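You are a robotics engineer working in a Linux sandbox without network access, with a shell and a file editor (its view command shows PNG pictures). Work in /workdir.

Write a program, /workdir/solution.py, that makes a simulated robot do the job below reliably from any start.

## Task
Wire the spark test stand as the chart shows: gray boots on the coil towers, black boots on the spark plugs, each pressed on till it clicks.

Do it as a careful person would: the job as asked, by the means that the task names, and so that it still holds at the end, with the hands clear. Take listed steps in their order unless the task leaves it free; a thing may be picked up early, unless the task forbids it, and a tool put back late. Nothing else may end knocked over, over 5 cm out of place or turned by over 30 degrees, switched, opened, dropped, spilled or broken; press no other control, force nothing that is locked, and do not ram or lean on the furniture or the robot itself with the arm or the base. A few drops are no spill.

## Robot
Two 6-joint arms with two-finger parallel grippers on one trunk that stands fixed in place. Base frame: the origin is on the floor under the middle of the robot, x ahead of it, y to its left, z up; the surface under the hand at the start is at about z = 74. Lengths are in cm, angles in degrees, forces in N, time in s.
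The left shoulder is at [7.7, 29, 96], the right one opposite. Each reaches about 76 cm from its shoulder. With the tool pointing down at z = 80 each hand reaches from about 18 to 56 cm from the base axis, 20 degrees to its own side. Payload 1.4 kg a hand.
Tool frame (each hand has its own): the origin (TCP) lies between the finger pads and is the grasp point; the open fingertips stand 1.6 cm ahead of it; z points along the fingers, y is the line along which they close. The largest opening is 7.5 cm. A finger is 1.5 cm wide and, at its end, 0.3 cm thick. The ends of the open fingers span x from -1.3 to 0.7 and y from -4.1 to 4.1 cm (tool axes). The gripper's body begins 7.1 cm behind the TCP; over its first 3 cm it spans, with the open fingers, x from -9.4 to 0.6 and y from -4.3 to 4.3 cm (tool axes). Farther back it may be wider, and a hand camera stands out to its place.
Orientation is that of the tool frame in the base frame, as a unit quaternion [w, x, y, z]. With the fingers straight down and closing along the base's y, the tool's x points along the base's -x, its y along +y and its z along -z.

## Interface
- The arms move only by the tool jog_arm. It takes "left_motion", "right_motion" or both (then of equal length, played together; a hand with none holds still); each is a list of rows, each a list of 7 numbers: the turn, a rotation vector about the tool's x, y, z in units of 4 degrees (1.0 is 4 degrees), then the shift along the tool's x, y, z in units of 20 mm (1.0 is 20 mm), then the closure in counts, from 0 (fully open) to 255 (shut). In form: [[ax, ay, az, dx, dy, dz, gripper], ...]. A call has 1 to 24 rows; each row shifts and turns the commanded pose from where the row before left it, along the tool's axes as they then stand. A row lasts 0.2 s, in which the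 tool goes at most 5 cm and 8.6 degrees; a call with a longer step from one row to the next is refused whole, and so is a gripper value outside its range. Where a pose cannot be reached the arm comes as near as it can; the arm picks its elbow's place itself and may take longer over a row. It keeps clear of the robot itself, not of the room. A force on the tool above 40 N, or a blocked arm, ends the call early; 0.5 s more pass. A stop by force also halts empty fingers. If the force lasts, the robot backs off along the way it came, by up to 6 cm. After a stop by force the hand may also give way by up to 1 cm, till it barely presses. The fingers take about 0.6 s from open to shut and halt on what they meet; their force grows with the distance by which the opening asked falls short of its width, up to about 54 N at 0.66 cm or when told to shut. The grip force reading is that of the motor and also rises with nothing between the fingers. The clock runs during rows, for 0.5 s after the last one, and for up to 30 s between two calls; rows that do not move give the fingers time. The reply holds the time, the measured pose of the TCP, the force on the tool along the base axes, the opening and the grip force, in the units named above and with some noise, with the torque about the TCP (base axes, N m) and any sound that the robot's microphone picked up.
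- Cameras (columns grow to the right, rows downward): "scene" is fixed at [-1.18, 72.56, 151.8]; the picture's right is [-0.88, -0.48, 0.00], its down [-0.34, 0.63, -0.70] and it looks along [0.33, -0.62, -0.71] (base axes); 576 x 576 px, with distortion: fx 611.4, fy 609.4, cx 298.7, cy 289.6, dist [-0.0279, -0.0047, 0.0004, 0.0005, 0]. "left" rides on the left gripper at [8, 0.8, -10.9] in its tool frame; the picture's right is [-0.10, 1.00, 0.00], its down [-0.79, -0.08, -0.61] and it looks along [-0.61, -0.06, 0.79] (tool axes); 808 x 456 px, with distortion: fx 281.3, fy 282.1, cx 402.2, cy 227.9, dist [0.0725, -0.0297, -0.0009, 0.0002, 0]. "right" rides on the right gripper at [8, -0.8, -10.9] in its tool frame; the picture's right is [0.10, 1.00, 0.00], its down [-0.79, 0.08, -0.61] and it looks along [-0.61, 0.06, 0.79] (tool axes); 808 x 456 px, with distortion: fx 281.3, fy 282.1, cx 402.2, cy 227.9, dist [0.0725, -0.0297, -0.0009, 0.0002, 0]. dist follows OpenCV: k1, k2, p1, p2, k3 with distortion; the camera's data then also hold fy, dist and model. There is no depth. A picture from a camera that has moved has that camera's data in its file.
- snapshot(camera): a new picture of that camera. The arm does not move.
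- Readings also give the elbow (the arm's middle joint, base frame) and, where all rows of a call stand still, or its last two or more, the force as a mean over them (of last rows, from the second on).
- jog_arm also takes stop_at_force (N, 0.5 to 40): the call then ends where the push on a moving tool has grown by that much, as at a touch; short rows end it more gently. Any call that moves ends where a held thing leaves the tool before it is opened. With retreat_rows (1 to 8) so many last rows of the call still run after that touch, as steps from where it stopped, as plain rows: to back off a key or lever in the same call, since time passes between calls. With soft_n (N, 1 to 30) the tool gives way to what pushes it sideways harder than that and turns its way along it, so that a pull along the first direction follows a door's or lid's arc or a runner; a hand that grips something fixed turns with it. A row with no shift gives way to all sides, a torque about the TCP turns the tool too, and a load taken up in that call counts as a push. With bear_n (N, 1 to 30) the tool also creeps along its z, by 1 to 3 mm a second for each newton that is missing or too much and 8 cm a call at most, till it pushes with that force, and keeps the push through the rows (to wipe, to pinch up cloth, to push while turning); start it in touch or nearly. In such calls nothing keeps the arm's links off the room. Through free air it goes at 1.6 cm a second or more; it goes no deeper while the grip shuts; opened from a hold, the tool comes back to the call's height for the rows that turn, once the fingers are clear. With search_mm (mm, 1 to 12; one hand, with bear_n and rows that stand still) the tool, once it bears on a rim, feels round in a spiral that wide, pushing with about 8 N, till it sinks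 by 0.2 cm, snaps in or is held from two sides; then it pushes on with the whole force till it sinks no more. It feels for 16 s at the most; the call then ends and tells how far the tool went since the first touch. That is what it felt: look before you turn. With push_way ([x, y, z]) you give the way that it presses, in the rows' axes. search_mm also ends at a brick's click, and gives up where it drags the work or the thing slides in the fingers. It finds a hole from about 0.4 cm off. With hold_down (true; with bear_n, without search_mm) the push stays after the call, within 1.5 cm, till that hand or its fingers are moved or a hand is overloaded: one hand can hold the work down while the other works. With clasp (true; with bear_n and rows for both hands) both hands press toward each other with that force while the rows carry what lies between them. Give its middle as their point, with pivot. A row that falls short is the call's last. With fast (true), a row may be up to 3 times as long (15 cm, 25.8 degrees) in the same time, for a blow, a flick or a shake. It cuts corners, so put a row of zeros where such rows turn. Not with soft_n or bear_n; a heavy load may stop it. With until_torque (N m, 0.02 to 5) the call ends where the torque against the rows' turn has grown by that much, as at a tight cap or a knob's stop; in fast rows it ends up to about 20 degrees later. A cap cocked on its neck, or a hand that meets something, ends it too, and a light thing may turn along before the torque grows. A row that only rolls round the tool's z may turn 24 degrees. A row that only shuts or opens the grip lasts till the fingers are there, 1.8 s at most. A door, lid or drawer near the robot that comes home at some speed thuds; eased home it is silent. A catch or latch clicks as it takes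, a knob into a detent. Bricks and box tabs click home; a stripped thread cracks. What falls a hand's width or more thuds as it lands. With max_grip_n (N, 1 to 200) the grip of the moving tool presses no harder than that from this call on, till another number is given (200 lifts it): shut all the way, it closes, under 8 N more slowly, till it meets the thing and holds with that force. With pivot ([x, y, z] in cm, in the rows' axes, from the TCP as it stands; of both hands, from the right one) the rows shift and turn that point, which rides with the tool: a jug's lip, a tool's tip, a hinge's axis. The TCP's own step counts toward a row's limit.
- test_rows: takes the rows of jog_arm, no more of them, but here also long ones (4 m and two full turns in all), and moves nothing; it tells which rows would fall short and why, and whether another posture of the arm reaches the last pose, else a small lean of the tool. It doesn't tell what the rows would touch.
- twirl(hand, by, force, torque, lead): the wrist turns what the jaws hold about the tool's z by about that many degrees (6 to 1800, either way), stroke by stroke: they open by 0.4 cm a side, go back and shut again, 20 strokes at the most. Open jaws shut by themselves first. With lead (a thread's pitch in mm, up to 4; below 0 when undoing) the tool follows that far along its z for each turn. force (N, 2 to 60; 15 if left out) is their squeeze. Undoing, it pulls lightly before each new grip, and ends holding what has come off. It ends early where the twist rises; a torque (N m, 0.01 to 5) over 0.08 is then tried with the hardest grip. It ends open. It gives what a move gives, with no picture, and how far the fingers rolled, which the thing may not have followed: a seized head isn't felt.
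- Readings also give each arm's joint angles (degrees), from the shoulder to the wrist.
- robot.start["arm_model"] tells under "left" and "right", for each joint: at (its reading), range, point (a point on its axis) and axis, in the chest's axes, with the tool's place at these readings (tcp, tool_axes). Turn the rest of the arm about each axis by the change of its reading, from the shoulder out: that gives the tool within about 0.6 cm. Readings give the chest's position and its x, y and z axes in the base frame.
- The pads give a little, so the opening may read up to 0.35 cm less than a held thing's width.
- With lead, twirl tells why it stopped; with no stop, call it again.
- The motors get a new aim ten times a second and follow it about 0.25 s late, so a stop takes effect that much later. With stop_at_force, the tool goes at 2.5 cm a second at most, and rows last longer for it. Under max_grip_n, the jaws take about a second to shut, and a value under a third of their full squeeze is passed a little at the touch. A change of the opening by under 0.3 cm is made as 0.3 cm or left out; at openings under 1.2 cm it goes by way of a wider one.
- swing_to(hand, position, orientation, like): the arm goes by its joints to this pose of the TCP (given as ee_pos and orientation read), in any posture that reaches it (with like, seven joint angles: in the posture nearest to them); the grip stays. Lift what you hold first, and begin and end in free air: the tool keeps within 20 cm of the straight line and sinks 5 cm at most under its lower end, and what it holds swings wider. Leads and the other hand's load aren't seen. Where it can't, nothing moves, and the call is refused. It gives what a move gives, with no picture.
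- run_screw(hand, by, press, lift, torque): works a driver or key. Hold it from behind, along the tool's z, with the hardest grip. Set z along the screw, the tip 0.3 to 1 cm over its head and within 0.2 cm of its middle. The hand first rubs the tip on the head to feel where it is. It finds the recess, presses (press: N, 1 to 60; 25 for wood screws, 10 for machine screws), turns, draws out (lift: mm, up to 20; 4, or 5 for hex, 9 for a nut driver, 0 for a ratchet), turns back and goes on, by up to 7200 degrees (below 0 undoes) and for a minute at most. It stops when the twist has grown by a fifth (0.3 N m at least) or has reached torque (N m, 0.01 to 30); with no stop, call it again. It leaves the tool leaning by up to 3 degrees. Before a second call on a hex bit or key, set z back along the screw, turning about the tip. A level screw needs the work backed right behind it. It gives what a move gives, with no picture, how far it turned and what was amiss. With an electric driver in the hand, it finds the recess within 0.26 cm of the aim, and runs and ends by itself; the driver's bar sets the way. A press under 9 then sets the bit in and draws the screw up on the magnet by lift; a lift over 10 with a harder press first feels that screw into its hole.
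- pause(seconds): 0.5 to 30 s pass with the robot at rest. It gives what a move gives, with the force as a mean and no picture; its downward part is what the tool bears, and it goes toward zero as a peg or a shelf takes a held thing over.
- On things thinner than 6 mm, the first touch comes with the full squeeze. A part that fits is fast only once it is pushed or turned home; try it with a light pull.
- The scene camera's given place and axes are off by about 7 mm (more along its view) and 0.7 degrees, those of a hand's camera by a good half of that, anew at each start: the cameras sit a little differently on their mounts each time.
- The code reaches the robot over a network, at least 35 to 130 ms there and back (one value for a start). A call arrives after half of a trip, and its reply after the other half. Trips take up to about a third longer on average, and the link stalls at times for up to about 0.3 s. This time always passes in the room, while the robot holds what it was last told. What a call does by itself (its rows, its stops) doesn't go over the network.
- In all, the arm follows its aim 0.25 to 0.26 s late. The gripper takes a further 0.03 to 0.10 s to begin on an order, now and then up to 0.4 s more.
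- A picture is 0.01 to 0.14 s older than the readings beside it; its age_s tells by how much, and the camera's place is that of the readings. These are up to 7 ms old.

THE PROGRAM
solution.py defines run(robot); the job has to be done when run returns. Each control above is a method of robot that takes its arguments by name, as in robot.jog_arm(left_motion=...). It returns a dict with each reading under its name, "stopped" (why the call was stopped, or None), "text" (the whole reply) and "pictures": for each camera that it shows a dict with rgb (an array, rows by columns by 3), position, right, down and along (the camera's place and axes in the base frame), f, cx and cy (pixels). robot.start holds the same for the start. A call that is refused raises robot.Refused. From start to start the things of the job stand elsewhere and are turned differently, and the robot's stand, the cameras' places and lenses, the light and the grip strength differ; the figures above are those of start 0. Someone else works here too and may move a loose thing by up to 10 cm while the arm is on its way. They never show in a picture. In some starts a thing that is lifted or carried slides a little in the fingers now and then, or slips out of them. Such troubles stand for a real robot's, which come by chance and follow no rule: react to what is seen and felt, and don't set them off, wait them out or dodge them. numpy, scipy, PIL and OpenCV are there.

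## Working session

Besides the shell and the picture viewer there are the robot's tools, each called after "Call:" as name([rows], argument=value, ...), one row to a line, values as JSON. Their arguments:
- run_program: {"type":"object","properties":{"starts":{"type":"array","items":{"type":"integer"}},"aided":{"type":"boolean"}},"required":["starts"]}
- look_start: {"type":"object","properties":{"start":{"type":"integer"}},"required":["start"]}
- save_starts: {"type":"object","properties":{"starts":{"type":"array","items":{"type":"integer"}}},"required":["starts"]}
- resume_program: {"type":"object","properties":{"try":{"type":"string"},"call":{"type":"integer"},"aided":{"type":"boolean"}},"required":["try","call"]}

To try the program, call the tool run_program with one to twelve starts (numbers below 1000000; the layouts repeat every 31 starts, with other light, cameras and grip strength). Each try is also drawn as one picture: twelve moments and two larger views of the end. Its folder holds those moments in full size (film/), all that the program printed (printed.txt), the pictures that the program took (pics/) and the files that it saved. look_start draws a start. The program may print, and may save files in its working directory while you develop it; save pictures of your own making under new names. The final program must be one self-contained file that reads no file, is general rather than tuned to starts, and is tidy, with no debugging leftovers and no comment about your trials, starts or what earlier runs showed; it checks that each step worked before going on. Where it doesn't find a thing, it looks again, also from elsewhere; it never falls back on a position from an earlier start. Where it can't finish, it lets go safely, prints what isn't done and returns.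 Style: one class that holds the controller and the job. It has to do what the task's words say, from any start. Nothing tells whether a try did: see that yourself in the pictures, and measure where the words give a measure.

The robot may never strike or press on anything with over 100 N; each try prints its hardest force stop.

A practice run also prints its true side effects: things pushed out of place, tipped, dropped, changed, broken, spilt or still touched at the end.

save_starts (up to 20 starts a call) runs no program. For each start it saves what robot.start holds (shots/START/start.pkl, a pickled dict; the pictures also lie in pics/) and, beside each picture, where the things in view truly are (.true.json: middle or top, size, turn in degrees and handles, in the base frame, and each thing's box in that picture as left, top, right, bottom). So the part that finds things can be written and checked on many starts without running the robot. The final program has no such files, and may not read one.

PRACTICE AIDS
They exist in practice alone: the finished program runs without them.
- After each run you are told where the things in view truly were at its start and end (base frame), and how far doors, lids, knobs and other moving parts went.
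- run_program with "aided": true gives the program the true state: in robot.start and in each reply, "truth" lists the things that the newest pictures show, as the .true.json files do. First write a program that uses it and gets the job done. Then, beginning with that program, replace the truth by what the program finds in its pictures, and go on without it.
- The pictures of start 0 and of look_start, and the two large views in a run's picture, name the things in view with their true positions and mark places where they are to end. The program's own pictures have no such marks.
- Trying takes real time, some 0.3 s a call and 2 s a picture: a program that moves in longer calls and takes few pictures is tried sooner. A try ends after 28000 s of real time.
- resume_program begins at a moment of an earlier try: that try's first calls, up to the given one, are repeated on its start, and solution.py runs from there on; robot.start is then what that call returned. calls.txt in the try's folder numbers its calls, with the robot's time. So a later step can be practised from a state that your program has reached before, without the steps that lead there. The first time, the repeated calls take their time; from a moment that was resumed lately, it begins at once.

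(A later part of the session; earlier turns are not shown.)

```bash
cd /workdir; cat src/d_hand.py src/e_stand.py src/f_boots.py
```

```text
# -------------------------------------------------------------------- hand

FINGER_BACK = 0.68
FINGER = np.array([[1.36, -0.87, 0.25], [-1.38, -3.0, 0.75], [-5.3, -7.1, 2.45], [-7.1, -9.4, 2.45]])  # z, x, thickness


def finger_corners(gap, side):
    """Corners of a finger's cross-sections, from the tip to the root."""
    return np.array([[(x, side * (gap / 2 + y), z) for x in (FINGER_BACK, front) for y in (0, thickness)]
                     for z, front, thickness in FINGER])


def hand_mask(view, gap):
    """Where the hand shows in its own camera; the view's pose is in the tool frame."""
    solids = [np.array(list(itertools.product((-9.4, 0.8), (-4.5, 4.5), (-10.0, -6.2))))]
    for side in (1, -1):
        corners = finger_corners(gap, side)
        solids += [corners[:2], corners[1:]]
    return covered(view, solids)


def finger_edges(view, gap):
    """Points on the fingers' outlines, their pixels, normals and the signs of their contrast."""
    outer = [(FINGER_BACK, 0.25, 1.36), (FINGER_BACK, 0.754, -1.38), (FINGER_BACK, 1.72, -3.67)]
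    tip = [(FINGER_BACK, 0, 1.36), (FINGER_BACK, 0.25, 1.36)]
    inner = [(-0.87, 0.01, 1.31), (-2.59, 0.07, -0.7), (-4.17, 0.14, -3.3)]
    lines = [(outer, (14, 22), -Y), (tip, (3,), -Z), (inner, (8, 10), Y)]
    points, tangents, inward = [], [], []
    for side, (line, counts, way) in itertools.product((1, -1), lines):
        line = (np.array(line) + [0, gap / 2, 0]) * [1, side, 1]
        for start, end, count in zip(line, line[1:], counts):
            points.append(start + np.linspace(0.15, 0.85, count)[:, None] * (end - start))
            tangents.append(np.tile(unit(end - start), (count, 1)))
            inward.append(np.tile(way * [1, side, 1], (count, 1)))
    points = np.vstack(points)
    pixels, normals = normals_in(view, points, np.vstack(tangents))
    return points, pixels, normals, -np.sign(((project(view, points + 0.05 * np.vstack(inward)) - pixels) * normals).sum(1))


def find_mount(shots, nominal):
    """The camera's true place on the tool, from the fingers' outlines in (view, gap) pairs."""
    shifts = np.array(list(itertools.product(*(np.arange(-r, r + 0.01, r / 11) for r in (1.2, 1.2, 2.2)))))
    score = 0
    for view, gap in shots:
        view.pose = nominal
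        points, _, normals, signs = (part[::3] for part in finger_edges(view, gap))
        level = cv2.GaussianBlur(np.log(view.light + 15), (0, 0), 1.5)
        slope = np.dstack([cv2.Sobel(level, cv2.CV_32F, 1, 0), cv2.Sobel(level, cv2.CV_32F, 0, 1)])
        pixels = to_pixels(view, apply(inverse(nominal), points)[None] - shifts[:, None])
        score = score + np.tanh((sample(slope, pixels) * normals).sum(2) * signs).sum(1)
    mount = nominal @ frame(origin=shifts[score.argmax()])
    prior = np.diag(np.repeat((0.006, 0.6), 3) ** -2.0)
    for reach in (5, 3):
        parts = []
        for view, gap in shots:
            view.pose = mount
            points, pixels, normals, signs = finger_edges(view, gap)
            parts.append((-motion_jacobian(view, mount, points, normals),
                          *edge_peaks(view.light, pixels, normals, signs, reach, view.red)))
        step, _, weight = settle(*map(np.vstack, zip(*parts)), (2, 2, 1.5, 1, 1, 0.7, 0.7), prior,
                                 step_of(inverse(mount) @ nominal), np.zeros(6))
        mount = mount @ nudge(step)
    return mount, float((weight > 0.5).mean())


# ------------------------------------------------------------------- stand
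# Stand frame: origin on the table under the middle of the tower tips, x along the towers and plugs.

TOWERS, PLUGS = "ABCDEFGH", "12345678"
COLUMNS = 14.0 - 4.0 * np.arange(8)
TOWER_Z, PLUG_Z, PLUG_X = 3.76, 10.35, 5.9


def stand_model():
    model = SimpleNamespace(boxes=[], cones=[])
    add_box(model, (-0.3, 12.9), (-19.5, 19.5), (0, 0.6), 0.2)
    add_box(model, (2.42, 6.72), (-15.75, 15.75), (0.6, 5.6), 0.15)
    add_box(model, (10.45, 12.45), (-17, 17), (8.8, 11.78), 0.45)
    add_box(model, (10.45, 12.45), (-16, 16), (11.78, 11.79), 0.85, False)
    add_box(model, (10.64, 10.9), (-14.1, 14.1), (6.3, 8.8), 0.2)
    add_box(model, (10.63, 10.64), (-8, 8), (6.32, 8.38), 0.45)
    for side in (1, -1):
        add_box(model, (10.66, 12.2), sorted((14.07 * side, 15.95 * side)), (0.6, 8.8), 0.15)
        for x in (1.1, 11.3):
            add_turned(model, (x, 18.1 * side, 0), Z, [(0.6, 0.8), (1.2, 0.7)], 0.4, False)
    for y in COLUMNS:
        add_turned(model, (0, y, TOWER_Z), X, [(-0.01, 0.24), (0, 0.24)], 0.5)
        add_turned(model, (0, y, TOWER_Z), X, [(0, 0.4), (0.3, 0.62)], 0.15, False)
        add_turned(model, (0, y, TOWER_Z), X, [(0.3, 0.62), (2.42, 0.62)], 0.15)
        add_turned(model, (0, y, PLUG_Z), X, [(PLUG_X, 0.3), (6.48, 0.3)], 0.7, False)
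        add_turned(model, (0, y, PLUG_Z), X, [(6.48, 0.47), (8.15, 0.47), (8.15, 0.6), (9.6, 0.6)], 0.9)
        add_turned(model, (0, y, PLUG_Z), X, [(9.6, 0.8), (10.45, 0.8)], 0.6, False)
    return model


def correlation(view, level, blocked, pixels, shades):
    """For each row of pixels, how well the picture's shades there go with the expected ones."""
    used = ~flagged(blocked, pixels)
    seen, known = (used * (values - (used * values).sum(1, keepdims=True) / (used.sum(1, keepdims=True) + 1e-9))
                   for values in (sample(level, pixels), np.log(shades)))
    return (seen * known).sum(1) / np.sqrt((seen ** 2).sum(1) * (known ** 2).sum(1) + 1e-9), used.mean(1)


def find_stand(view, model, blocked):
    """The stand's pose on the table that matches the picture's shades best, and their correlation."""
    eye, level = view.pose[:3, 3], cv2.GaussianBlur(np.log(view.light + 15), (0, 0), 1.5)
    aims = np.array([(x, y, 0) for x in np.arange(-3, 15, 2.0) for y in np.linspace(-23, 23, 17)]
                    + [(x, y, 11.6) for x in (11.3, 12.2) for y in np.linspace(-15, 15, 16)])

    def search(middle, spans, counts):
        local_eye = about(2, -middle[2]) @ (eye - [middle[0], middle[1], TABLE])
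        rays = unit(aims - local_eye)
        reach, shades = cast(model, local_eye, rays)
        points = local_eye + rays * np.minimum(reach, -local_eye[2] / rays[:, 2])[:, None]
        trials = middle + np.array(list(itertools.product(*(np.linspace(-s, s, n) for s, n in zip(spans, counts)))))
        placed = points @ about(2, -trials[:, 2]) + np.c_[trials[:, :2], np.full(len(trials), TABLE)][:, None]
        score, share = correlation(view, level, blocked, project(view, placed), shades)
        score *= np.minimum(share / 0.6, 1)
        return score.max(), tuple(trials[score.argmax()])

    _, best = max(search(np.array([39.0, y, 0.0]), (15, 12, 0.3), (25, 21, 7)) for y in (-25, 0, 25))
    match, best = search(np.array(best), (2.5, 2.5, 0.1), (11, 11, 9))
    return frame(about(2, best[2]), [best[0], best[1], TABLE]), match


def home_in(view, model, blocked, covariance):
    """Bring a view that may be far off near to the stand by its shades; returns their correlation."""
    eye, random = view.pose[:3, 3], np.random.default_rng(0)
    aims = random.uniform([-3, -23, 0], [15, 23, 0], (700, 3))
    aims[:250] = random.uniform([6, -18, 10], [13, 18, 11.6], (250, 3))
    aims = aims[~flagged(blocked, project(view, aims))]
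    if len(aims) < 60:
        return 0.0
    rays = unit(aims - eye)
    reach, shades = cast(model, eye, rays)
    reach = np.minimum(reach, -eye[2] / np.minimum(rays[:, 2], -1e-3))
    near = reach < np.linalg.norm(aims - eye, axis=1) + 22
    local, shades = apply(inverse(view.pose), eye + rays * reach[:, None])[near], shades[near]
    level = cv2.GaussianBlur(np.log(view.light + 15), (0, 0), 2)
    stiffness, mean, spread = np.linalg.inv(covariance), np.zeros(6), covariance
    for count in (900, 400, 300, 300):
        steps = random.multivariate_normal(mean, spread, count)
        steps[0] = mean
        moved = (local - steps[:, None, 3:]) @ Rotation.from_rotvec(steps[:, :3]).as_matrix()
        score, share = correlation(view, level, blocked, to_pixels(view, moved), shades)
        merit = score * np.minimum(share / 0.7, 1) - 0.003 * ((steps @ stiffness) * steps).sum(1)
        best = np.argsort(-merit)[:24]
        mean, spread = steps[best[:8]].mean(axis=0), 1.3 * np.cov(steps[best].T) + 0.005 * covariance
    view.pose = view.pose @ nudge(steps[best[0]])
    return float(score[best[0]])


# ------------------------------------------------------------------- boots
# A boot's frame has its origin where the cable enters it, and x toward its mouth.

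CABLE = 0.315
PADS = np.array([-0.2, 0, 0.7])  # where the fingers hold a boot, in the tool's frame
PROFILE = {"gray": np.array([(0, 0.41), (1.62, 1.01), (4.2, 1.01)]),
           "black": np.array([(0, 0.41), (1.98, 0.855), (5.17, 0.855)])}
END_PROBES = np.array([  # along the boot, toward the eye, aside; weight: red is due if it is positive, else none is
    (-0.2, 0.35, 0, 3), (-0.7, 0.35, 0, 2), (-1.3, 0.3, 0, 1.5), (-1.9, 0.3, 0, 0.6),
    (0.25, 0.5, 0, -3), (0.7, 0.65, 0, -2), (1.4, 0.9, 0, -1), (2.5, 0.9, 0, -0.7), (3.5, 0.9, 0, -0.5),
    *((s, toward, side * aside, weight) for side in (1, -1) for s, toward, aside, weight in (
        (-0.25, 0.25, 0.2, 1.5), (-1.2, 0.25, 0.2, 1), (0.3, 0.35, 0.35, -2), (0.9, 0.5, 0.55, -1.5),
        (1.6, 0.5, 0.75, -0.8), (-0.3, 0, 0.6, -0.5), (-1.3, 0, 0.6, -0.4)))])


def boot_at(kind, junction, axis, spread):
    """A boot and its uncertainty; spread is of its pitch, yaw (degrees) and place along, aside and up."""
    scale = np.r_[1e-3, np.radians(spread[:2]), spread[2:]]
    return SimpleNamespace(kind=kind, pose=frame(np.column_stack([axis, *across(axis)]), junction),
                           covariance=np.diag(scale ** 2))


def loosened(boot, degrees, cm):
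    extra = np.diag(np.r_[0, np.radians([degrees] * 2), [cm] * 3] ** 2)
    return SimpleNamespace(kind=boot.kind, pose=boot.pose, covariance=boot.covariance + extra)


def on_table(view, boot, doubt):
    """A boot moved along the line of sight till it lies on the table."""
    eye, middle = view.pose[:3, 3], along(boot, 2.5)
    shift = (middle - eye) * (PROFILE[boot.kind][-1, 1] + 0.03 - middle[2]) / (middle - eye)[2]
    return boot_at(boot.kind, boot.pose[:3, 3] + shift, boot.pose[:3, 0], (3, 3, doubt, doubt, 0.09))


def carried(pose, boot):
    """The same boot in another frame."""
    return SimpleNamespace(kind=boot.kind, pose=pose @ boot.pose, covariance=boot.covariance)


def length_of(kind):
    return PROFILE[kind][-1, 0]


def along(boot, distance):
    return boot.pose[:3, 3] + np.multiply.outer(distance, boot.pose[:3, 0])


def boot_hull(boot):
    ring = np.array([(0, np.cos(a), np.sin(a)) for a in np.arange(10) * np.pi / 5])
    return apply(boot.pose, np.vstack([s * X + r * ring for s, r in PROFILE[boot.kind]]))


def probe_pixels(view, junctions, axes, probes):
    offset = view.pose[:3, 3] - junctions
    toward = unit(offset - axes * (offset * axes).sum(1, keepdims=True))
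    return project(view, junctions[:, None] + probes[:, :3] @ np.stack([axes, toward, np.cross(axes, toward)], 1))


def end_score(view, junctions, axes):
    """How well, up to 1, a red cable ends at each junction, coming along its axis."""
    pixels = probe_pixels(view, junctions, axes, END_PROBES)
    weights = END_PROBES[:, 3]
    miss = np.abs(np.clip(2 * sample(view.redness, pixels) - 0.3, 0, 1) - (weights > 0))
    return 1 - np.where(flagged(view.hidden, pixels), 0.5 * (END_PROBES[:, 0] < 1), miss) @ np.abs(weights) / 10


def shade_of(view, boot):
    """The boot's lightness as a share of that of the table about it."""
    body = probe_pixels(view, boot.pose[None, :3, 3], boot.pose[None, :3, 0],
                        np.array([(s, 0.6, y) for s in np.arange(0.7, 3.6, 0.4) for y in (-0.3, 0.3)]))[0]
    around = project(view, along(boot, 2.0) * [1, 1, 0] + np.array(list(itertools.product(*[range(-6, 7, 2)] * 2, [0]))))
    body, around = (sample(view.light, p[~flagged(view.hidden | view.red, p)]) for p in (body, around))
    return np.median(body) / np.percentile(around, 75) if len(body) > 4 and len(around) > 4 else np.nan


def boot_edges(view, boot):
    """Outline points and tangents of the boot and its cable, a point inside for each, and which are the cable's."""
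    stations, radii = np.vstack([(-1.7, CABLE), (0, CABLE), PROFILE[boot.kind]]).T
    first, last = np.array([0, 2, 3]), np.array([1, 3, 4])
    points, tangents = turned_edges(view.pose[:3, 3], along(boot, stations[first]), np.tile(boot.pose[:3, 0], (3, 1)),
                                    stations[last] - stations[first], radii[first], radii[last], along=5, around=16)
    eye = apply(inverse(boot.pose), view.pose[:3, 3])
    taper = (radii[3] - radii[2]) / stations[3]
    near_arc, far_arc = np.array([0, 1, 2, 13, 14, 15]), np.arange(5, 11)
    shown = np.zeros(points.shape[:2], bool)
    shown[:, :10] = True
    shown[1] &= abs(radii[2] + taper * eye[0]) < 0.9 * np.hypot(eye[1], eye[2])
    shown[0, 26 + near_arc] = True
    shown[2, 26 + (near_arc if eye[0] < stations[-1] else far_arc)] = True
    cone = np.nonzero(shown)[0]
    return points[shown], tangents[shown], along(boot, (stations[first] + stations[last])[cone] / 2), cone == 0


def fit_boot(view, boot):
    """The boot refined on one picture; its merit, about 1 at best, tells how well it shows there."""
    random, prior = np.random.default_rng(0), np.diag(np.r_[np.ones(6), 0.12, 0.12, 0.6, 0.7] ** -2)
    prior[:6, :6] = np.linalg.inv(boot.covariance)  # the other unknowns: the cable's bend, and how blur swells outlines
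    mean, spread = np.zeros(6), boot.covariance
    for count in (2500, 600, 400):
        steps = np.vstack([mean, random.multivariate_normal(mean, spread, count)])
        axes = Rotation.from_rotvec(steps[:, :3]).apply(X) @ boot.pose[:3, :3].T
        merit = end_score(view, apply(boot.pose, steps[:, 3:]), axes) - 0.012 * ((steps @ prior[:6, :6]) * steps).sum(1)
        best = steps[np.argsort(-merit)[:20]]
        mean, spread = best[0], 0.5 * np.cov(best.T) + 0.02 * boot.covariance
    found = SimpleNamespace(kind=boot.kind, pose=boot.pose @ nudge(mean), eye=view.pose[:3, 3])
    beside_red = view.hidden | grown(view.red, 2)
    wide = int(np.clip(0.6 * view.focal[0] / np.linalg.norm(found.pose[:3, 3] - view.pose[:3, 3]), 5, 12))
    for reach in (wide, 4):
        points, tangents, inside, cable = boot_edges(view, found)
        pixels, normals = normals_in(view, points, tangents)
        inward = np.sign(((project(view, inside) - pixels) * normals).sum(1))
        red = edge_peaks(view.tint, pixels, normals, inward, reach, view.hidden, 0.08)
        body = edge_peaks(view.light, pixels, normals, -inward * (boot.kind == "black"), reach, beside_red, 0.012)
        places, strength = (np.where(cable[:, None], a, b) for a, b in zip(red, body))
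        jacobian = motion_jacobian(view, found.pose, points, normals)
        bendable = apply(inverse(found.pose), points)[:, :1] < -0.05
        jacobian = np.c_[jacobian, jacobian[:, 1:3] * bendable, inward * cable, inward * ~cable]
        pull, start = np.r_[step_of(inverse(found.pose) @ boot.pose), np.zeros(4)], np.zeros(10)
        if reach > 4:
            start, information, _ = settle(jacobian, places, strength * cable[:, None], (3, 3, 2), prior, pull, start)
            steps = random.multivariate_normal(start, 1.5 * np.linalg.inv(prior + information), 500)
            miss = places - (steps @ jacobian.T)[:, :, None]
            support = (np.sqrt(strength) / (1 + (miss / 1.2) ** 2)).max(axis=2).sum(axis=1)
            start = steps[(support - 0.3 * (((steps - pull) @ prior) * (steps - pull)).sum(1)).argmax()]
        step, information, weight = settle(jacobian, places, strength, (1.5, 1.2, 1, 0.8, 0.8), prior, pull, start)
        found.pose = found.pose @ nudge(step)
    found.covariance = np.linalg.inv(prior + information)[:6, :6]
    found.end = float(end_score(view, found.pose[None, :3, 3], found.pose[None, :3, 0])[0])
    share = (weight > 0.5)[~cable].sum() / max((~cable & ~flagged(beside_red, pixels)).sum(), 12)
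    found.merit = 1.6 * found.end + 0.6 * min(share, 0.9) - 1.1
    return found


def rim_pixels(view, boot, station, radius, squash=1.0):
    """Pixels of the near side of a circle about the boot's axis; the middle one faces the eye."""
    axis, angles = boot.pose[:3, 0], np.linspace(-0.8, 0.8, 9)[:, None]
    aside = unit(np.cross(axis, view.pose[:3, 3] - along(boot, station)))
    return project(view, along(boot, station) + radius * (np.cos(angles) * np.cross(aside, axis) + squash * np.sin(angles) * aside))


def end_pixels(view, boot):
    """Where the cable's end and the mouth's rim show in the picture."""
    return np.array([rim_pixels(view, boot, 0, CABLE)[4], rim_pixels(view, boot, *PROFILE[boot.kind][-1])[4]])


def find_cable_end(view, near):
    """The pixel where a cable that comes down the picture enters its boot, or None."""
    corner = np.rint(near).astype(int) - 45
    _, labels = cv2.connectedComponents(view.red[corner[1]:corner[1] + 80, corner[0]:corner[0] + 90].astype(np.uint8))
    rows, columns = np.mgrid[:80, :90]
    ends = [(columns[labels == k][-6:].mean(), rows[labels == k].max()) for k in range(1, labels.max() + 1)
            if (labels == k).sum() > 100 and rows[labels == k].max() < 79]
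    ends = [end for end in ends if abs(end[0] - 45) < 10]
    if not ends:
        return None
    end, steps = corner + min(ends, key=lambda end: abs(end[1] - 45)), np.arange(-10, 10.1, 0.5)
    grid = end + np.stack(np.meshgrid(steps, steps), axis=-1)
    tint = sample(view.tint, grid)
    column = np.average(steps, weights=np.maximum(tint[8:15].mean(axis=0) - 0.3 * tint.max(), 0))
    fall = -np.diff(tint[12:, np.abs(steps - column) < 1.6].mean(axis=1))
    return end + [column, np.average(steps[13:] - 0.25, weights=np.maximum(fall - 0.3 * fall.max(), 0))]


def mouth_evidence(view, boot, squash, shifts):
    """For each shift down the picture, how clearly (0 to 1) the boot's smooth body ends at its mouth there."""
    rim, way = rim_pixels(view, boot, *PROFILE[boot.kind][-1], squash), unit(np.diff(end_pixels(view, boot), axis=0))
    spots = rim[:, None, None] + (shifts[:, None] + np.array([-8, -6, -4, -2, -1, 1, 2]))[..., None] * way
    level = np.log(sample(view.light, spots) + 20)
    edge = np.abs(level[..., 5:].sum(-1) - level[..., 3:5].sum(-1)) / 2
    return np.tanh(np.maximum(edge - 1.5 * np.abs(np.diff(level[..., :4])).max(-1), 0) / 0.15).mean(axis=0)


def fit_held(view, boot, gap):
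    """A boot in the fingers, corrected for how it has slipped; None if it is gone. All is in the tool's frame."""
    expected = end_pixels(view, boot)
    end = find_cable_end(view, expected[0])
    if end is None:
        return None
    slip = np.linalg.norm(end - expected[0])
    spread = np.array([0.025, 0.012, 0.08, 0.04, 0.02]) + slip * np.array([0.012, 0, 0.02, 0, 0.01])

    def moved(step):
        return carried(frame(origin=PADS) @ nudge(np.r_[0, step]) @ frame(origin=-PADS), boot)

    step, mouth, doubt = np.zeros(5), expected[1], 100.0
    for stage in range(4):
        now = end_pixels(view, moved(step))
        jacobian = np.stack([(end_pixels(view, moved(step + 1e-4 * e)) - now).ravel() / 1e-4 for e in np.eye(5)], axis=1)
        if stage == 2:
            shifts = np.arange(-2 * slip - 4, 2 * slip + 4, 0.25)
            evidence = mouth_evidence(view, moved(step), min((gap + 0.1) / (2 * PROFILE[boot.kind][-1, 1]), 1), shifts)
            best = (evidence - 0.15 * (shifts / (slip + 3)) ** 2).argmax()
            if evidence[best] > 0.3:
                mouth, doubt = now[1] + shifts[best] * unit(now[1] - now[0]), 0.6
        weighted = jacobian.T * np.array([0.5, 0.5, 100, doubt]) ** -2
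        step = np.linalg.solve(weighted @ jacobian + np.diag(spread ** -2), weighted @ (np.r_[end, mouth] - now.ravel() + jacobian @ step))
    found = moved(step)
    found.slip = slip
    return found


def shade_fits(view, boot, slack=0.0):
    shade = shade_of(view, boot)
    return shade < 0.55 + slack if boot.kind == "black" else shade > 0.5 - slack


def loose_boots(view, within=48.0):
    """All boots that lie on the table and show in the view."""
    spots = at_height(view, np.argwhere(view.red & ~view.hidden)[:, ::-1], 1.0)
    spots = spots[np.linalg.norm(spots - view.pose[:3, 3], axis=1) < within]
    spots = np.unique(np.rint(spots * 4), axis=0) / 4
    if not len(spots):
        return []
    headings = about(2, np.radians(np.arange(0, 360, 12)))[:, :, 0]
    scores = np.array([end_score(view, spots, np.tile(axis, (len(spots), 1))) for axis in headings])
    score, heading = scores.max(axis=0), headings[scores.argmax(axis=0)]
    boots = []
    while score.max() > 0.55:
        k = score.argmax()
        score[np.linalg.norm(spots - spots[k], axis=1) < 1.0] = 0
        boots += [fit_boot(view, boot_at(kind, spots[k] - (1.0 - PROFILE[kind][-1, 1]) * Z, heading[k],
                                         (5, 10, 0.4, 0.4, 0.2))) for kind in PROFILE]
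    return distinct([boot for boot in boots if boot.merit > 0.6 and shade_fits(view, boot)])


def distinct(boots):
    """The boots, best first, without second sightings of the same one."""
    kept = []
    for boot in sorted(boots, key=lambda boot: -boot.merit):
        if all(np.linalg.norm(along(boot, 0.7) - along(other, 0.7)) > 1.2 for other in kept):
            kept.append(boot)
    return kept
```

```bash
cd /workdir; cat src/f_cables.py src/g_calib.py src/h_space.py; cat dev/lg.py dev/vv.py
```

```text
# ------------------------------------------------------------------ cables

STEP, NODES = 0.8, 41
LYING = np.interp(np.arange(NODES), [0, 12, 28, 40], [0.95, 0.35, 0.35, 0.95])  # heights along a lead that lies flat


def triangulated(boot, views):
    """A boot from one view, placed along its line of sight by the others."""
    sight = np.r_[0, 0, 0, unit(boot.eye - along(boot, 0.0)) @ boot.pose[:3, :3]]
    found, merits = copy(boot), [boot.merit]
    found.covariance = boot.covariance + 0.8 * np.outer(sight, sight)
    for view in views:
        hidden = flagged(view.hidden, project(view, along(found, np.array([-1.5, 0, 2])))).any()
        if np.linalg.norm(view.pose[:3, 3] - boot.eye) > 4 and not hidden:
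            again = fit_boot(view, loosened(found, 2, 0.15))
            merits.append(again.merit)
            if again.merit > 0.6:
                found = again
    found.merit = np.mean(sorted(merits)[-2:])
    return found


def off_cable(view, points):
    """From 0 for points on the middle of a cable in the picture to 1 for points clear of all red; NaN if unseen."""
    if not hasattr(view, "inset"):
        inside, outside = (cv2.distanceTransform(np.uint8(mask), cv2.DIST_L2, 5) for mask in (view.red, ~view.red))
        view.inset = cv2.GaussianBlur(inside - outside, (0, 0), 0.8)
    pixels, depth = project(view, points), (points - view.pose[:3, 3]) @ view.pose[:3, 2]
    miss = np.clip((CABLE - sample(view.inset, pixels) * depth / view.focal[0]) / 0.6, 0, 1)
    return np.where(flagged(view.hidden, pixels), np.nan, miss ** 1.5)


def trace(views, boot, others):
    """Points along a boot's cable and their misfit, by a beam search for a gently bent way to another boot."""
    random = np.random.default_rng(0)
    ends = np.array([along(other, 0.0) for other in others if other.kind != boot.kind] + [99 * Z])
    paths = along(boot, 0.0) + random.normal(0, [0.1, 0.1, 0.25], (60, 1, 3))
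    ways, costs = np.tile(-boot.pose[:3, 0], (60, 1)), np.zeros(60)
    for node in range(1, NODES):
        parent = np.repeat(np.arange(len(costs)), 5000 // len(costs))
        supple = 0.16 + 0.24 * np.exp(-((node - NODES / 2) / 5) ** 4)
        swerve = random.normal(0, [1.3, 1.3, 0.8], (len(parent), 3)) * random.uniform(0.1, 1.3, (len(parent), 1))
        way = unit(ways[parent] + supple * swerve)
        points = paths[parent, -1] + STEP * way
        misses = np.array([off_cable(view, points) for view in views])
        short = np.linalg.norm(points[:, None] - ends, axis=2).min(axis=1) - (NODES - node) * STEP
        cost = (costs[parent] + 0.12 * ((way - ways[parent]) ** 2 @ [1, 1, 2.5]) / supple ** 2
                + 2 * (np.nansum(misses, axis=0) + 0.3) / (np.isfinite(misses).sum(axis=0) + 0.5)
                + 0.03 * np.abs(points[:, 2] - LYING[node]) + 0.1 * np.clip(short, 0, 3) ** 2)
        order = np.argsort(cost)[:2500]
        cells = np.rint(np.c_[points * 2, way * 2.5])[order] @ 601.0 ** np.arange(6)[::-1]
        keep = order[np.sort(np.unique(cells, return_index=True)[1])[:250]]
        paths, ways, costs = np.concatenate([paths[parent[keep]], points[keep, None]], axis=1), way[keep], cost[keep]
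    return paths[0], costs[0]


def apart(first, second):
    """Distances, as seen from above, between two sets of points."""
    return np.linalg.norm(first[:, None, :2] - second[None, :, :2], axis=2)


def traced_leads(views, boots):
    """The leads that these boots belong to: each with its boots by kind, and points from mouth to mouth."""
    found, leads = [(*trace(views, boot, boots), boot) for boot in boots], []
    for cable, misfit, boot in sorted(found, key=lambda entry: entry[1] - 15 * entry[2].merit):
        if misfit > 45 or any((apart(cable, lead.points).min(axis=1) < 0.7).mean() > 0.6 for lead in leads):
            continue
        misses = [np.linalg.norm(along(other, 0.0) - cable[-1]) + 9 * (other.kind == boot.kind) for other in boots]
        ends = [boots[np.argmin(misses)]] * int(min(misses) < 3)
        stations = STEP * np.arange(1, 6)
        beyond = along(ends[0], stations) if ends else cable[-1] + np.outer(stations, unit(cable[-1] - cable[-4]) * [1, 1, 0])
        points = np.vstack([along(boot, stations[::-1]), cable, beyond])
        glow = [np.where(off_cable(view, points) < 0.3,
                         np.log(sample(cv2.dilate(view.tint, np.ones((3, 3))), project(view, points)) + 9), np.nan)
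                for view in views]
        leads.append(SimpleNamespace(boots={end.kind: end for end in ends + [boot]}, points=points, glow=np.array(glow)))
    return leads


def beneath(lead, other):
    """From 1 if a lead clearly lies under another to -1 if on top: it is lower there, and in the other's shadow."""
    distance = apart(lead.points, other.points)
    if lead is other or distance.min() > 0.75:
        return 0.0
    lower = (other.points[:, 2] - lead.points[:, 2:])[distance < 0.9].mean()
    darker = (other.glow[:, None] - lead.glow[:, :, None])[:, distance < 1.7]
    return np.tanh(lower / 0.8 + np.nansum(darker) / (np.isfinite(darker).sum() + 10) / 0.05)


def wing_of(lead):
    """To which side of its gray boot's heading a lead bends: 1 to the left, -1 to the right."""
    pose = lead.boots["gray"].pose
    order = 1 if np.linalg.norm(lead.points[5] - pose[:3, 3]) < np.linalg.norm(lead.points[-6] - pose[:3, 3]) else -1
    ways = np.diff(lead.points[::order][13:-13], axis=0)
    return 1 if np.cross(ways[:-1], ways[1:])[:, 2].sum() < 0 else -1


# ------------------------------------------------------------- calibration
# The unknowns: each arm's six joint errors, then the stand's place and yaw in the base frame.

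ERROR_SPREAD = np.r_[np.tile(np.radians([1.8, 0.6, 0.7, 2.5, 2.0, 2.2]), 2), 30, 30, 0.1, 0.2]
ERROR_MEAN = np.r_[np.zeros(12), 39, 0, TABLE, 0]
UNMODELLED = np.diag(np.repeat([np.radians(0.3), 0.17], 3) ** 2)


def stand_pose(errors):
    return frame(about(2, errors[15]), errors[12:15])


def joint_errors(errors, hand):
    return errors[:6] if hand == "left" else errors[6:12]


def camera_pose(errors, hand, joints, mount):
    """A hand camera's pose in the stand's frame, and how it moves in its own axes with the unknowns."""
    tool, spins, points = chain(hand, joints + joint_errors(errors, hand))
    pose, jacobian = tool @ mount, np.zeros((16, 6))
    joint_errors(jacobian, hand)[:] = np.hstack([spins, np.cross(spins, pose[:3, 3] - points)])
    jacobian[12:15, 3:] = -np.eye(3)
    jacobian[15] = -np.r_[Z, np.cross(Z, pose[:3, 3] - errors[12:15])]
    return inverse(stand_pose(errors)) @ pose, np.kron(np.eye(2), pose[:3, :3].T) @ jacobian.T


def calibrate(errors, sightings):
    """The unknowns that explain the cameras' sightings of the stand, outliers aside, and their covariance."""
    prior = np.diag(ERROR_SPREAD ** -2.0)
    for tolerance in (300, 100, 30, 15, 15):
        information, pull = prior.copy(), prior @ (ERROR_MEAN - errors)
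        for seen in sightings:
            pose, jacobian = camera_pose(errors, seen.hand, seen.joints, seen.mount)
            miss = step_of(inverse(pose) @ seen.pose)
            weighted = jacobian.T @ seen.weight / (1 + miss @ seen.weight @ miss / tolerance)
            information, pull = information + weighted @ jacobian, pull + weighted @ miss
        errors = errors + np.linalg.solve(information, pull)
    return errors, np.linalg.inv(information)


def register(view, model, blocked, expected, covariance):
    """Place a view on the stand, searching more widely if need be. Returns the edges' information or None."""
    reach = np.linalg.norm(expected[:3, 3] - [5, np.clip(expected[1, 3], -15, 15), 5])
    doubt = view.focal[0] * np.sqrt(np.trace(covariance[:2, :2]) + np.trace(covariance[3:5, 3:5]) / reach ** 2)
    results = []
    for spread in [covariance] * int(doubt < 9) + [covariance + 25 * UNMODELLED]:
        view.pose, starts = expected, [expected]
        if spread is not covariance:
            if home_in(view, model, blocked, spread) < 0.5:
                break
            starts = [frame(origin=shift * Y) @ view.pose for shift in (0, 4, -4)]
        for view.pose in starts:
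            share, count, information = track(view, model, blocked, 10, expected, spread)
            if share > 0.55 and count >= 30:
                results.append((share, view.pose, information))
        if results and max(result[0] for result in results) > 0.7:
            break
    view.share, view.pose, information = max(results, key=lambda result: result[0], default=(0, expected, None))
    return information


# --------------------------------------------------------------- clearance
# Obstacles are balls (x, y, z, radius) in the stand's frame.

HEIGHTS = np.array([-1.4, 0.0, 1.4, 3.3, 4.5, 5.2, 6.0, 10.2, 10.3])  # above the TCP
FRONTS = np.array([0.75, 2.0, 3.15, 4.85, 6.3, 8.1, 9.7, 9.8, 7.6])  # how far the hand reaches ahead there
THICKNESS = np.array([0.25, 0.5, 0.75, 1.55, 2.1, 2.4, 2.45, 2.45, 1.5])
CAMERA_BOX = np.array([8.85, 0.8, -12.0]) + np.array(list(itertools.product((-1.25, 1.25), repeat=3))) @ np.array(
    [[-0.79, -0.08, -0.61], [-0.1, 1.0, 0.0], [-0.61, -0.06, 0.79]])
PLATFORM = np.array([[-20.0, -42.0, 81.0], [16.0, 42.0, 86.0]])


def row_of_balls(start, end, radius):
    count = int(np.linalg.norm(np.subtract(end, start)) / 0.8) + 2
    return np.c_[np.linspace(start, end, count), np.full(count, radius)]


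def stand_balls():
    rows = [((x, -15.4, z), (x, 15.4, z), 0.35) for x, z in ((2.77, 5.25), (2.77, 2.5), (6.37, 5.25))]
    rows += [((x, -16.5, z), (x, 16.5, z), 0.5) for x in (10.95, 11.95) for z in (9.3, 11.3)]
    rows += [((0.0, -19.2, 0.3), (0.0, 19.2, 0.3), 0.3)]
    for side in (1, -1):
        rows += [((0, side * y, 0.3), (12.6, side * y, 0.3), 0.3) for y in (17.5, 19.2)]
        rows += [((2.77, side * 15.4, z), (6.37, side * 15.4, z), 0.35) for z in (2.5, 5.25)]
        rows += [((11.45, side * 15, 1), (11.45, side * 15, 8.8), 1.15)]
        rows += [((x, side * 18.1, 0.4), (x, side * 18.1, 0.5), 0.75) for x in (1.1, 11.3)]
    for y in COLUMNS:
        rows += [((0.55, y, TOWER_Z), (2, y, TOWER_Z), 0.62), ((6.2, y, PLUG_Z), (6.3, y, PLUG_Z), 0.3),
                 ((6.9, y, PLUG_Z), (8, y, PLUG_Z), 0.47), ((8.7, y, PLUG_Z), (10, y, PLUG_Z), 0.7)]
    return np.vstack([row_of_balls(*row) for row in rows])


def boot_balls(boot, cable=3.0):
    """Balls that fill a boot and a piece of its cable."""
    stations = np.r_[np.arange(-cable, 0, 0.7), np.linspace(0.3, length_of(boot.kind) - 0.7, 6)]
    return np.c_[along(boot, stations), np.interp(stations, *PROFILE[boot.kind].T, left=CABLE)]


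def cable_balls(view, boot):
    """Balls for the cables that the view shows on the table around a boot."""
    spots = at_height(view, np.argwhere(view.red & ~view.hidden)[:, ::-1], CABLE)
    spots = np.unique(np.rint(3 * spots[np.linalg.norm(spots - along(boot, 2.5), axis=1) < 4]), axis=0) / 3
    return np.c_[spots[:, :2], np.tile([0.5, 0.12], (len(spots), 1))]


def ball_clearance(poses, gap, balls):
    """For each tool pose, about how far the hand stays from the nearest ball."""
    middle = poses[:, :3, 3].mean(axis=0)
    balls = balls[np.linalg.norm(balls[:, :3] - middle, axis=1) < 19 + np.abs(poses[:, :3, 3] - middle).max()]
    if not len(balls):
        return np.full(len(poses), 9.0)
    local = ((balls[None, :, :3] - poses[:, None, :3, 3]) @ poses[:, :3, :3]).astype(np.float32)
    back, aside, height = local[..., 0], np.abs(local[..., 1]), -local[..., 2]
    outer = np.maximum(gap / 2 + np.interp(height, HEIGHTS, THICKNESS), 4.3 * (height > 6.7) * (height < 10.3))
    hand = np.maximum.reduce([0.72 * (-back - np.interp(height, HEIGHTS, FRONTS)), back - FINGER_BACK, aside - outer,
                              HEIGHTS[0] - height, np.minimum(gap / 2 - aside, 6.7 - height)])
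    camera = np.maximum.reduce([np.abs(back - 5.3) - 5.3, aside - 2.2, np.abs(height - 12) - 2])
    return (np.minimum(hand, camera) - balls[:, 3]).min(axis=1)


def hand_corners(poses, hand, gap):
    """The hand's outermost corners at each tool pose, the camera's first."""
    corners = np.vstack([CAMERA_BOX * [1, HANDS[hand], 1], finger_corners(gap, 1).reshape(-1, 3),
                         finger_corners(gap, -1).reshape(-1, 3),
                         list(itertools.product((-9.8, 0.7), (-4.3, 4.3), (-7.1, -10.1))), [(4, 0, -10), (2, 0, -14), (-1, 0, -19)]])
    return corners @ np.swapaxes(poses[:, :3, :3], 1, 2) + poses[:, None, :3, 3]


def platform_clearance(corners):
    """For each set of corners in the base frame, its distance from the robot's own platform."""
    return np.maximum(PLATFORM[0] - corners, corners - PLATFORM[1]).max(axis=2).min(axis=1)


def shortfall(values, wanted):
    return np.maximum(1 - values / wanted, 0) ** 2


# ------------------------------------------------------------------- grips

OPENING = {"gray": 3.2, "black": 2.9}
STATION = {"gray": 2.7, "black": 3.3}  # where the pads best hold a boot
SEATED = {"gray": 1.75, "black": 2.2}  # how deep a post goes into a boot that has clicked
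LEANS = np.radians([0, 7, -7, 14, -14, 22, -22, 32, -32])
ROLLS = frame(about(0, LEANS))


def grip_choices(kind, either_way):
    """Tool poses in a boot's frame, and how much each is disliked."""
    yaw, pitch, shift, depth = np.array(list(itertools.product(
        (0, 180)[:1 + either_way], (-10, -4, 1, 5, 9, 13, 17, 22, 27, 32, 38, 45),
        (-0.6, -0.3, 0, 0.3 if kind == "gray" else -0.9), (0.7, 1.0)))).T
    axes = attitude(yaw, pitch)
    pads = np.stack([np.full_like(depth, -0.2), 0 * depth, depth], axis=1)
    origins = (STATION[kind] + shift)[:, None] * X - (axes @ pads[:, :, None])[..., 0]
    return frame(axes, origins), yaw / 400 + 0.1 * ((pitch - 17) / 20) ** 2 + 0.4 * shift ** 2 + 1.2 * (depth - 0.7) ** 2


def boot_pose(middle, heading):
    """The pose of a level boot, from where its middle is."""
    return frame(about(2, heading), middle) @ frame(origin=-2.1 * X)


def side_of(post):
    return 1 if tip_of(post)[1] > 0 else -1


def kind_of(post):
    return "gray" if post in TOWERS else "black"


def tip_of(post):
    if post in TOWERS:
        return np.array([0, COLUMNS[TOWERS.index(post)], TOWER_Z])
    return np.array([PLUG_X, COLUMNS[PLUGS.index(post)], PLUG_Z])


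def boot_on(post, depth, spread=(3, 2, 0.3, 0.1, 0.15)):
    return boot_at(kind_of(post), tip_of(post) + (depth - length_of(kind_of(post))) * X, X, spread)


def levelled(boot):
    """A boot's pose, rolled so that its y is level."""
    return frame(np.column_stack([boot.pose[:3, 0], *across(boot.pose[:3, 0])]), boot.pose[:3, 3])


def lifted(poses, lean_axes, height):
    return frame(poses[..., :3, :3], poses[..., :3, 3] + height * lean_axes[..., :3, 2])


def gripped(boot):
    """A boot in the tool's frame, as the fingers centre it between them."""
    return boot_at(boot.kind, boot.pose[:3, 3] * [1, 0, 1], unit(boot.pose[:3, 0] * [1, 0, 1]), np.ones(5))
# lg.py run start ops [kinds]   kinds: letters l(ook) t(ravel) r(each) p(lan) h(eld) b(oot) s(lide) S(slide in full) o(loose) q(squeeze)
import sys,re
def ids(a): return [k for x in a.split(',') for k in (range(int(x.split('-')[0]),int(x.split('-')[-1])+1))]
run,start,ops=int(sys.argv[1]),sys.argv[2],ids(sys.argv[3]); K=sys.argv[4] if len(sys.argv)>4 else 'hbsv'
op=-1; sl=[]
def sq(l): return re.sub(r'\[ ','[',re.sub(r' +',' ',l.strip())).replace('. ',' ').replace(' ]',']')
def flush():
    if sl and 's' in K: print('    ',' '.join(sl))
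    sl.clear()
for l in open(f'/workdir/runs/{run:03d}_start{start}/log.txt'):
    m=re.match(r'== op (\d+)',l)
    if m: flush(); op=int(m[1])
    if op not in ops: continue
    w=l.split()
    if not w: continue
    if re.match(r'c\d+$',w[0]):
        if 'S' in K: print(sq(l))
        m=re.search(r'mouth \[(.*?)\].*F \[(.*?)\]',l); x=[float(v) for v in m[1].split()]; F=[float(v) for v in m[2].split(',')]
        sl.append(f'{x[0]:.2f}/{-F[0]:.0f}'+(f'({x[1]:.1f},{x[2]:.1f})' if max(abs(x[1]),abs(x[2]))>0.2 else '')); continue
    key={'look':'l','travel':'t','reach':'r','plan':'p','held':'h','boot':'b','slide':'s','loose':'o','squeeze':'q','seen':'v'}.get(w[0])
    if w[0]=='!!' and 'snap' in l: sl.append('SNAP'); continue
    flush()
    if key=='s':
        if 's' in K: sl.append(sq(l))
    elif key is None:
        if not l.startswith(('  File','    ','Traceback')) or w[0] in('!!','#'): print(sq(l)[:200])
    elif key in K: print('  ',sq(l)[:330 if key=='o' else 170])
flush()
# vv.py run start n,n,n [z|f] [cols]
from lib import *
def loadv(run,s,n):
    d=pickle.load(open(f'/workdir/runs/{int(run):03d}_start{s}/v{n:03d}.pkl','rb')); p=dict(d['pic']); p['rgb']=cv2.imdecode(p['rgb'],1)
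    v=View(p); v.pose=d['mount']; v.hidden=grown(hand_mask(v,d['gap']),1); v.pose=d['pose']; return v,d
def ids(a): return [k for x in a.split(',') for k in (range(int(x.split('-')[0]),int(x.split('-')[-1])+1))]
if __name__=='__main__':
    mode=sys.argv[4] if len(sys.argv)>4 else 'z'; ims=[]; N=ids(sys.argv[3])
    for n in N:
        v,d=loadv(sys.argv[1],sys.argv[2],n); sc={'z':2.2,'f':1,'m':1.3,'s':.66}[mode]; im=bgr(v,sc,.7)
        if mode in 'fm':
            try: dots(im,project(v,clear_edges(v,stand_model(),v.hidden|v.red)[0]),sc,(0,255,255),0)
            except Exception: pass
        for b in d['loose']: draw_boot(im,v,b,sc)
        for pose,b0,b in d['fits'][-1:]:
            v.pose=pose; draw_boot(im,v,b,sc,False)
        if d['held'] is not None:
            v.pose=d['mount']; h=d['held']; dots(im,np.vstack([rim_pixels(v,h,0,CABLE),rim_pixels(v,h,*PROFILE[h.kind][-1])]),sc,(0,255,0),1)
        if mode=='z': im=im[int(90*sc):int(270*sc),int(335*sc):int(470*sc)]
        if mode=='m': im=im[0:int(300*sc),int(230*sc):int(575*sc)]
        ims.append(im)
    show(ims,int(sys.argv[5]) if len(sys.argv)>5 else {'z':6,'f':2,'m':4,'s':3}[mode],1,N)
```

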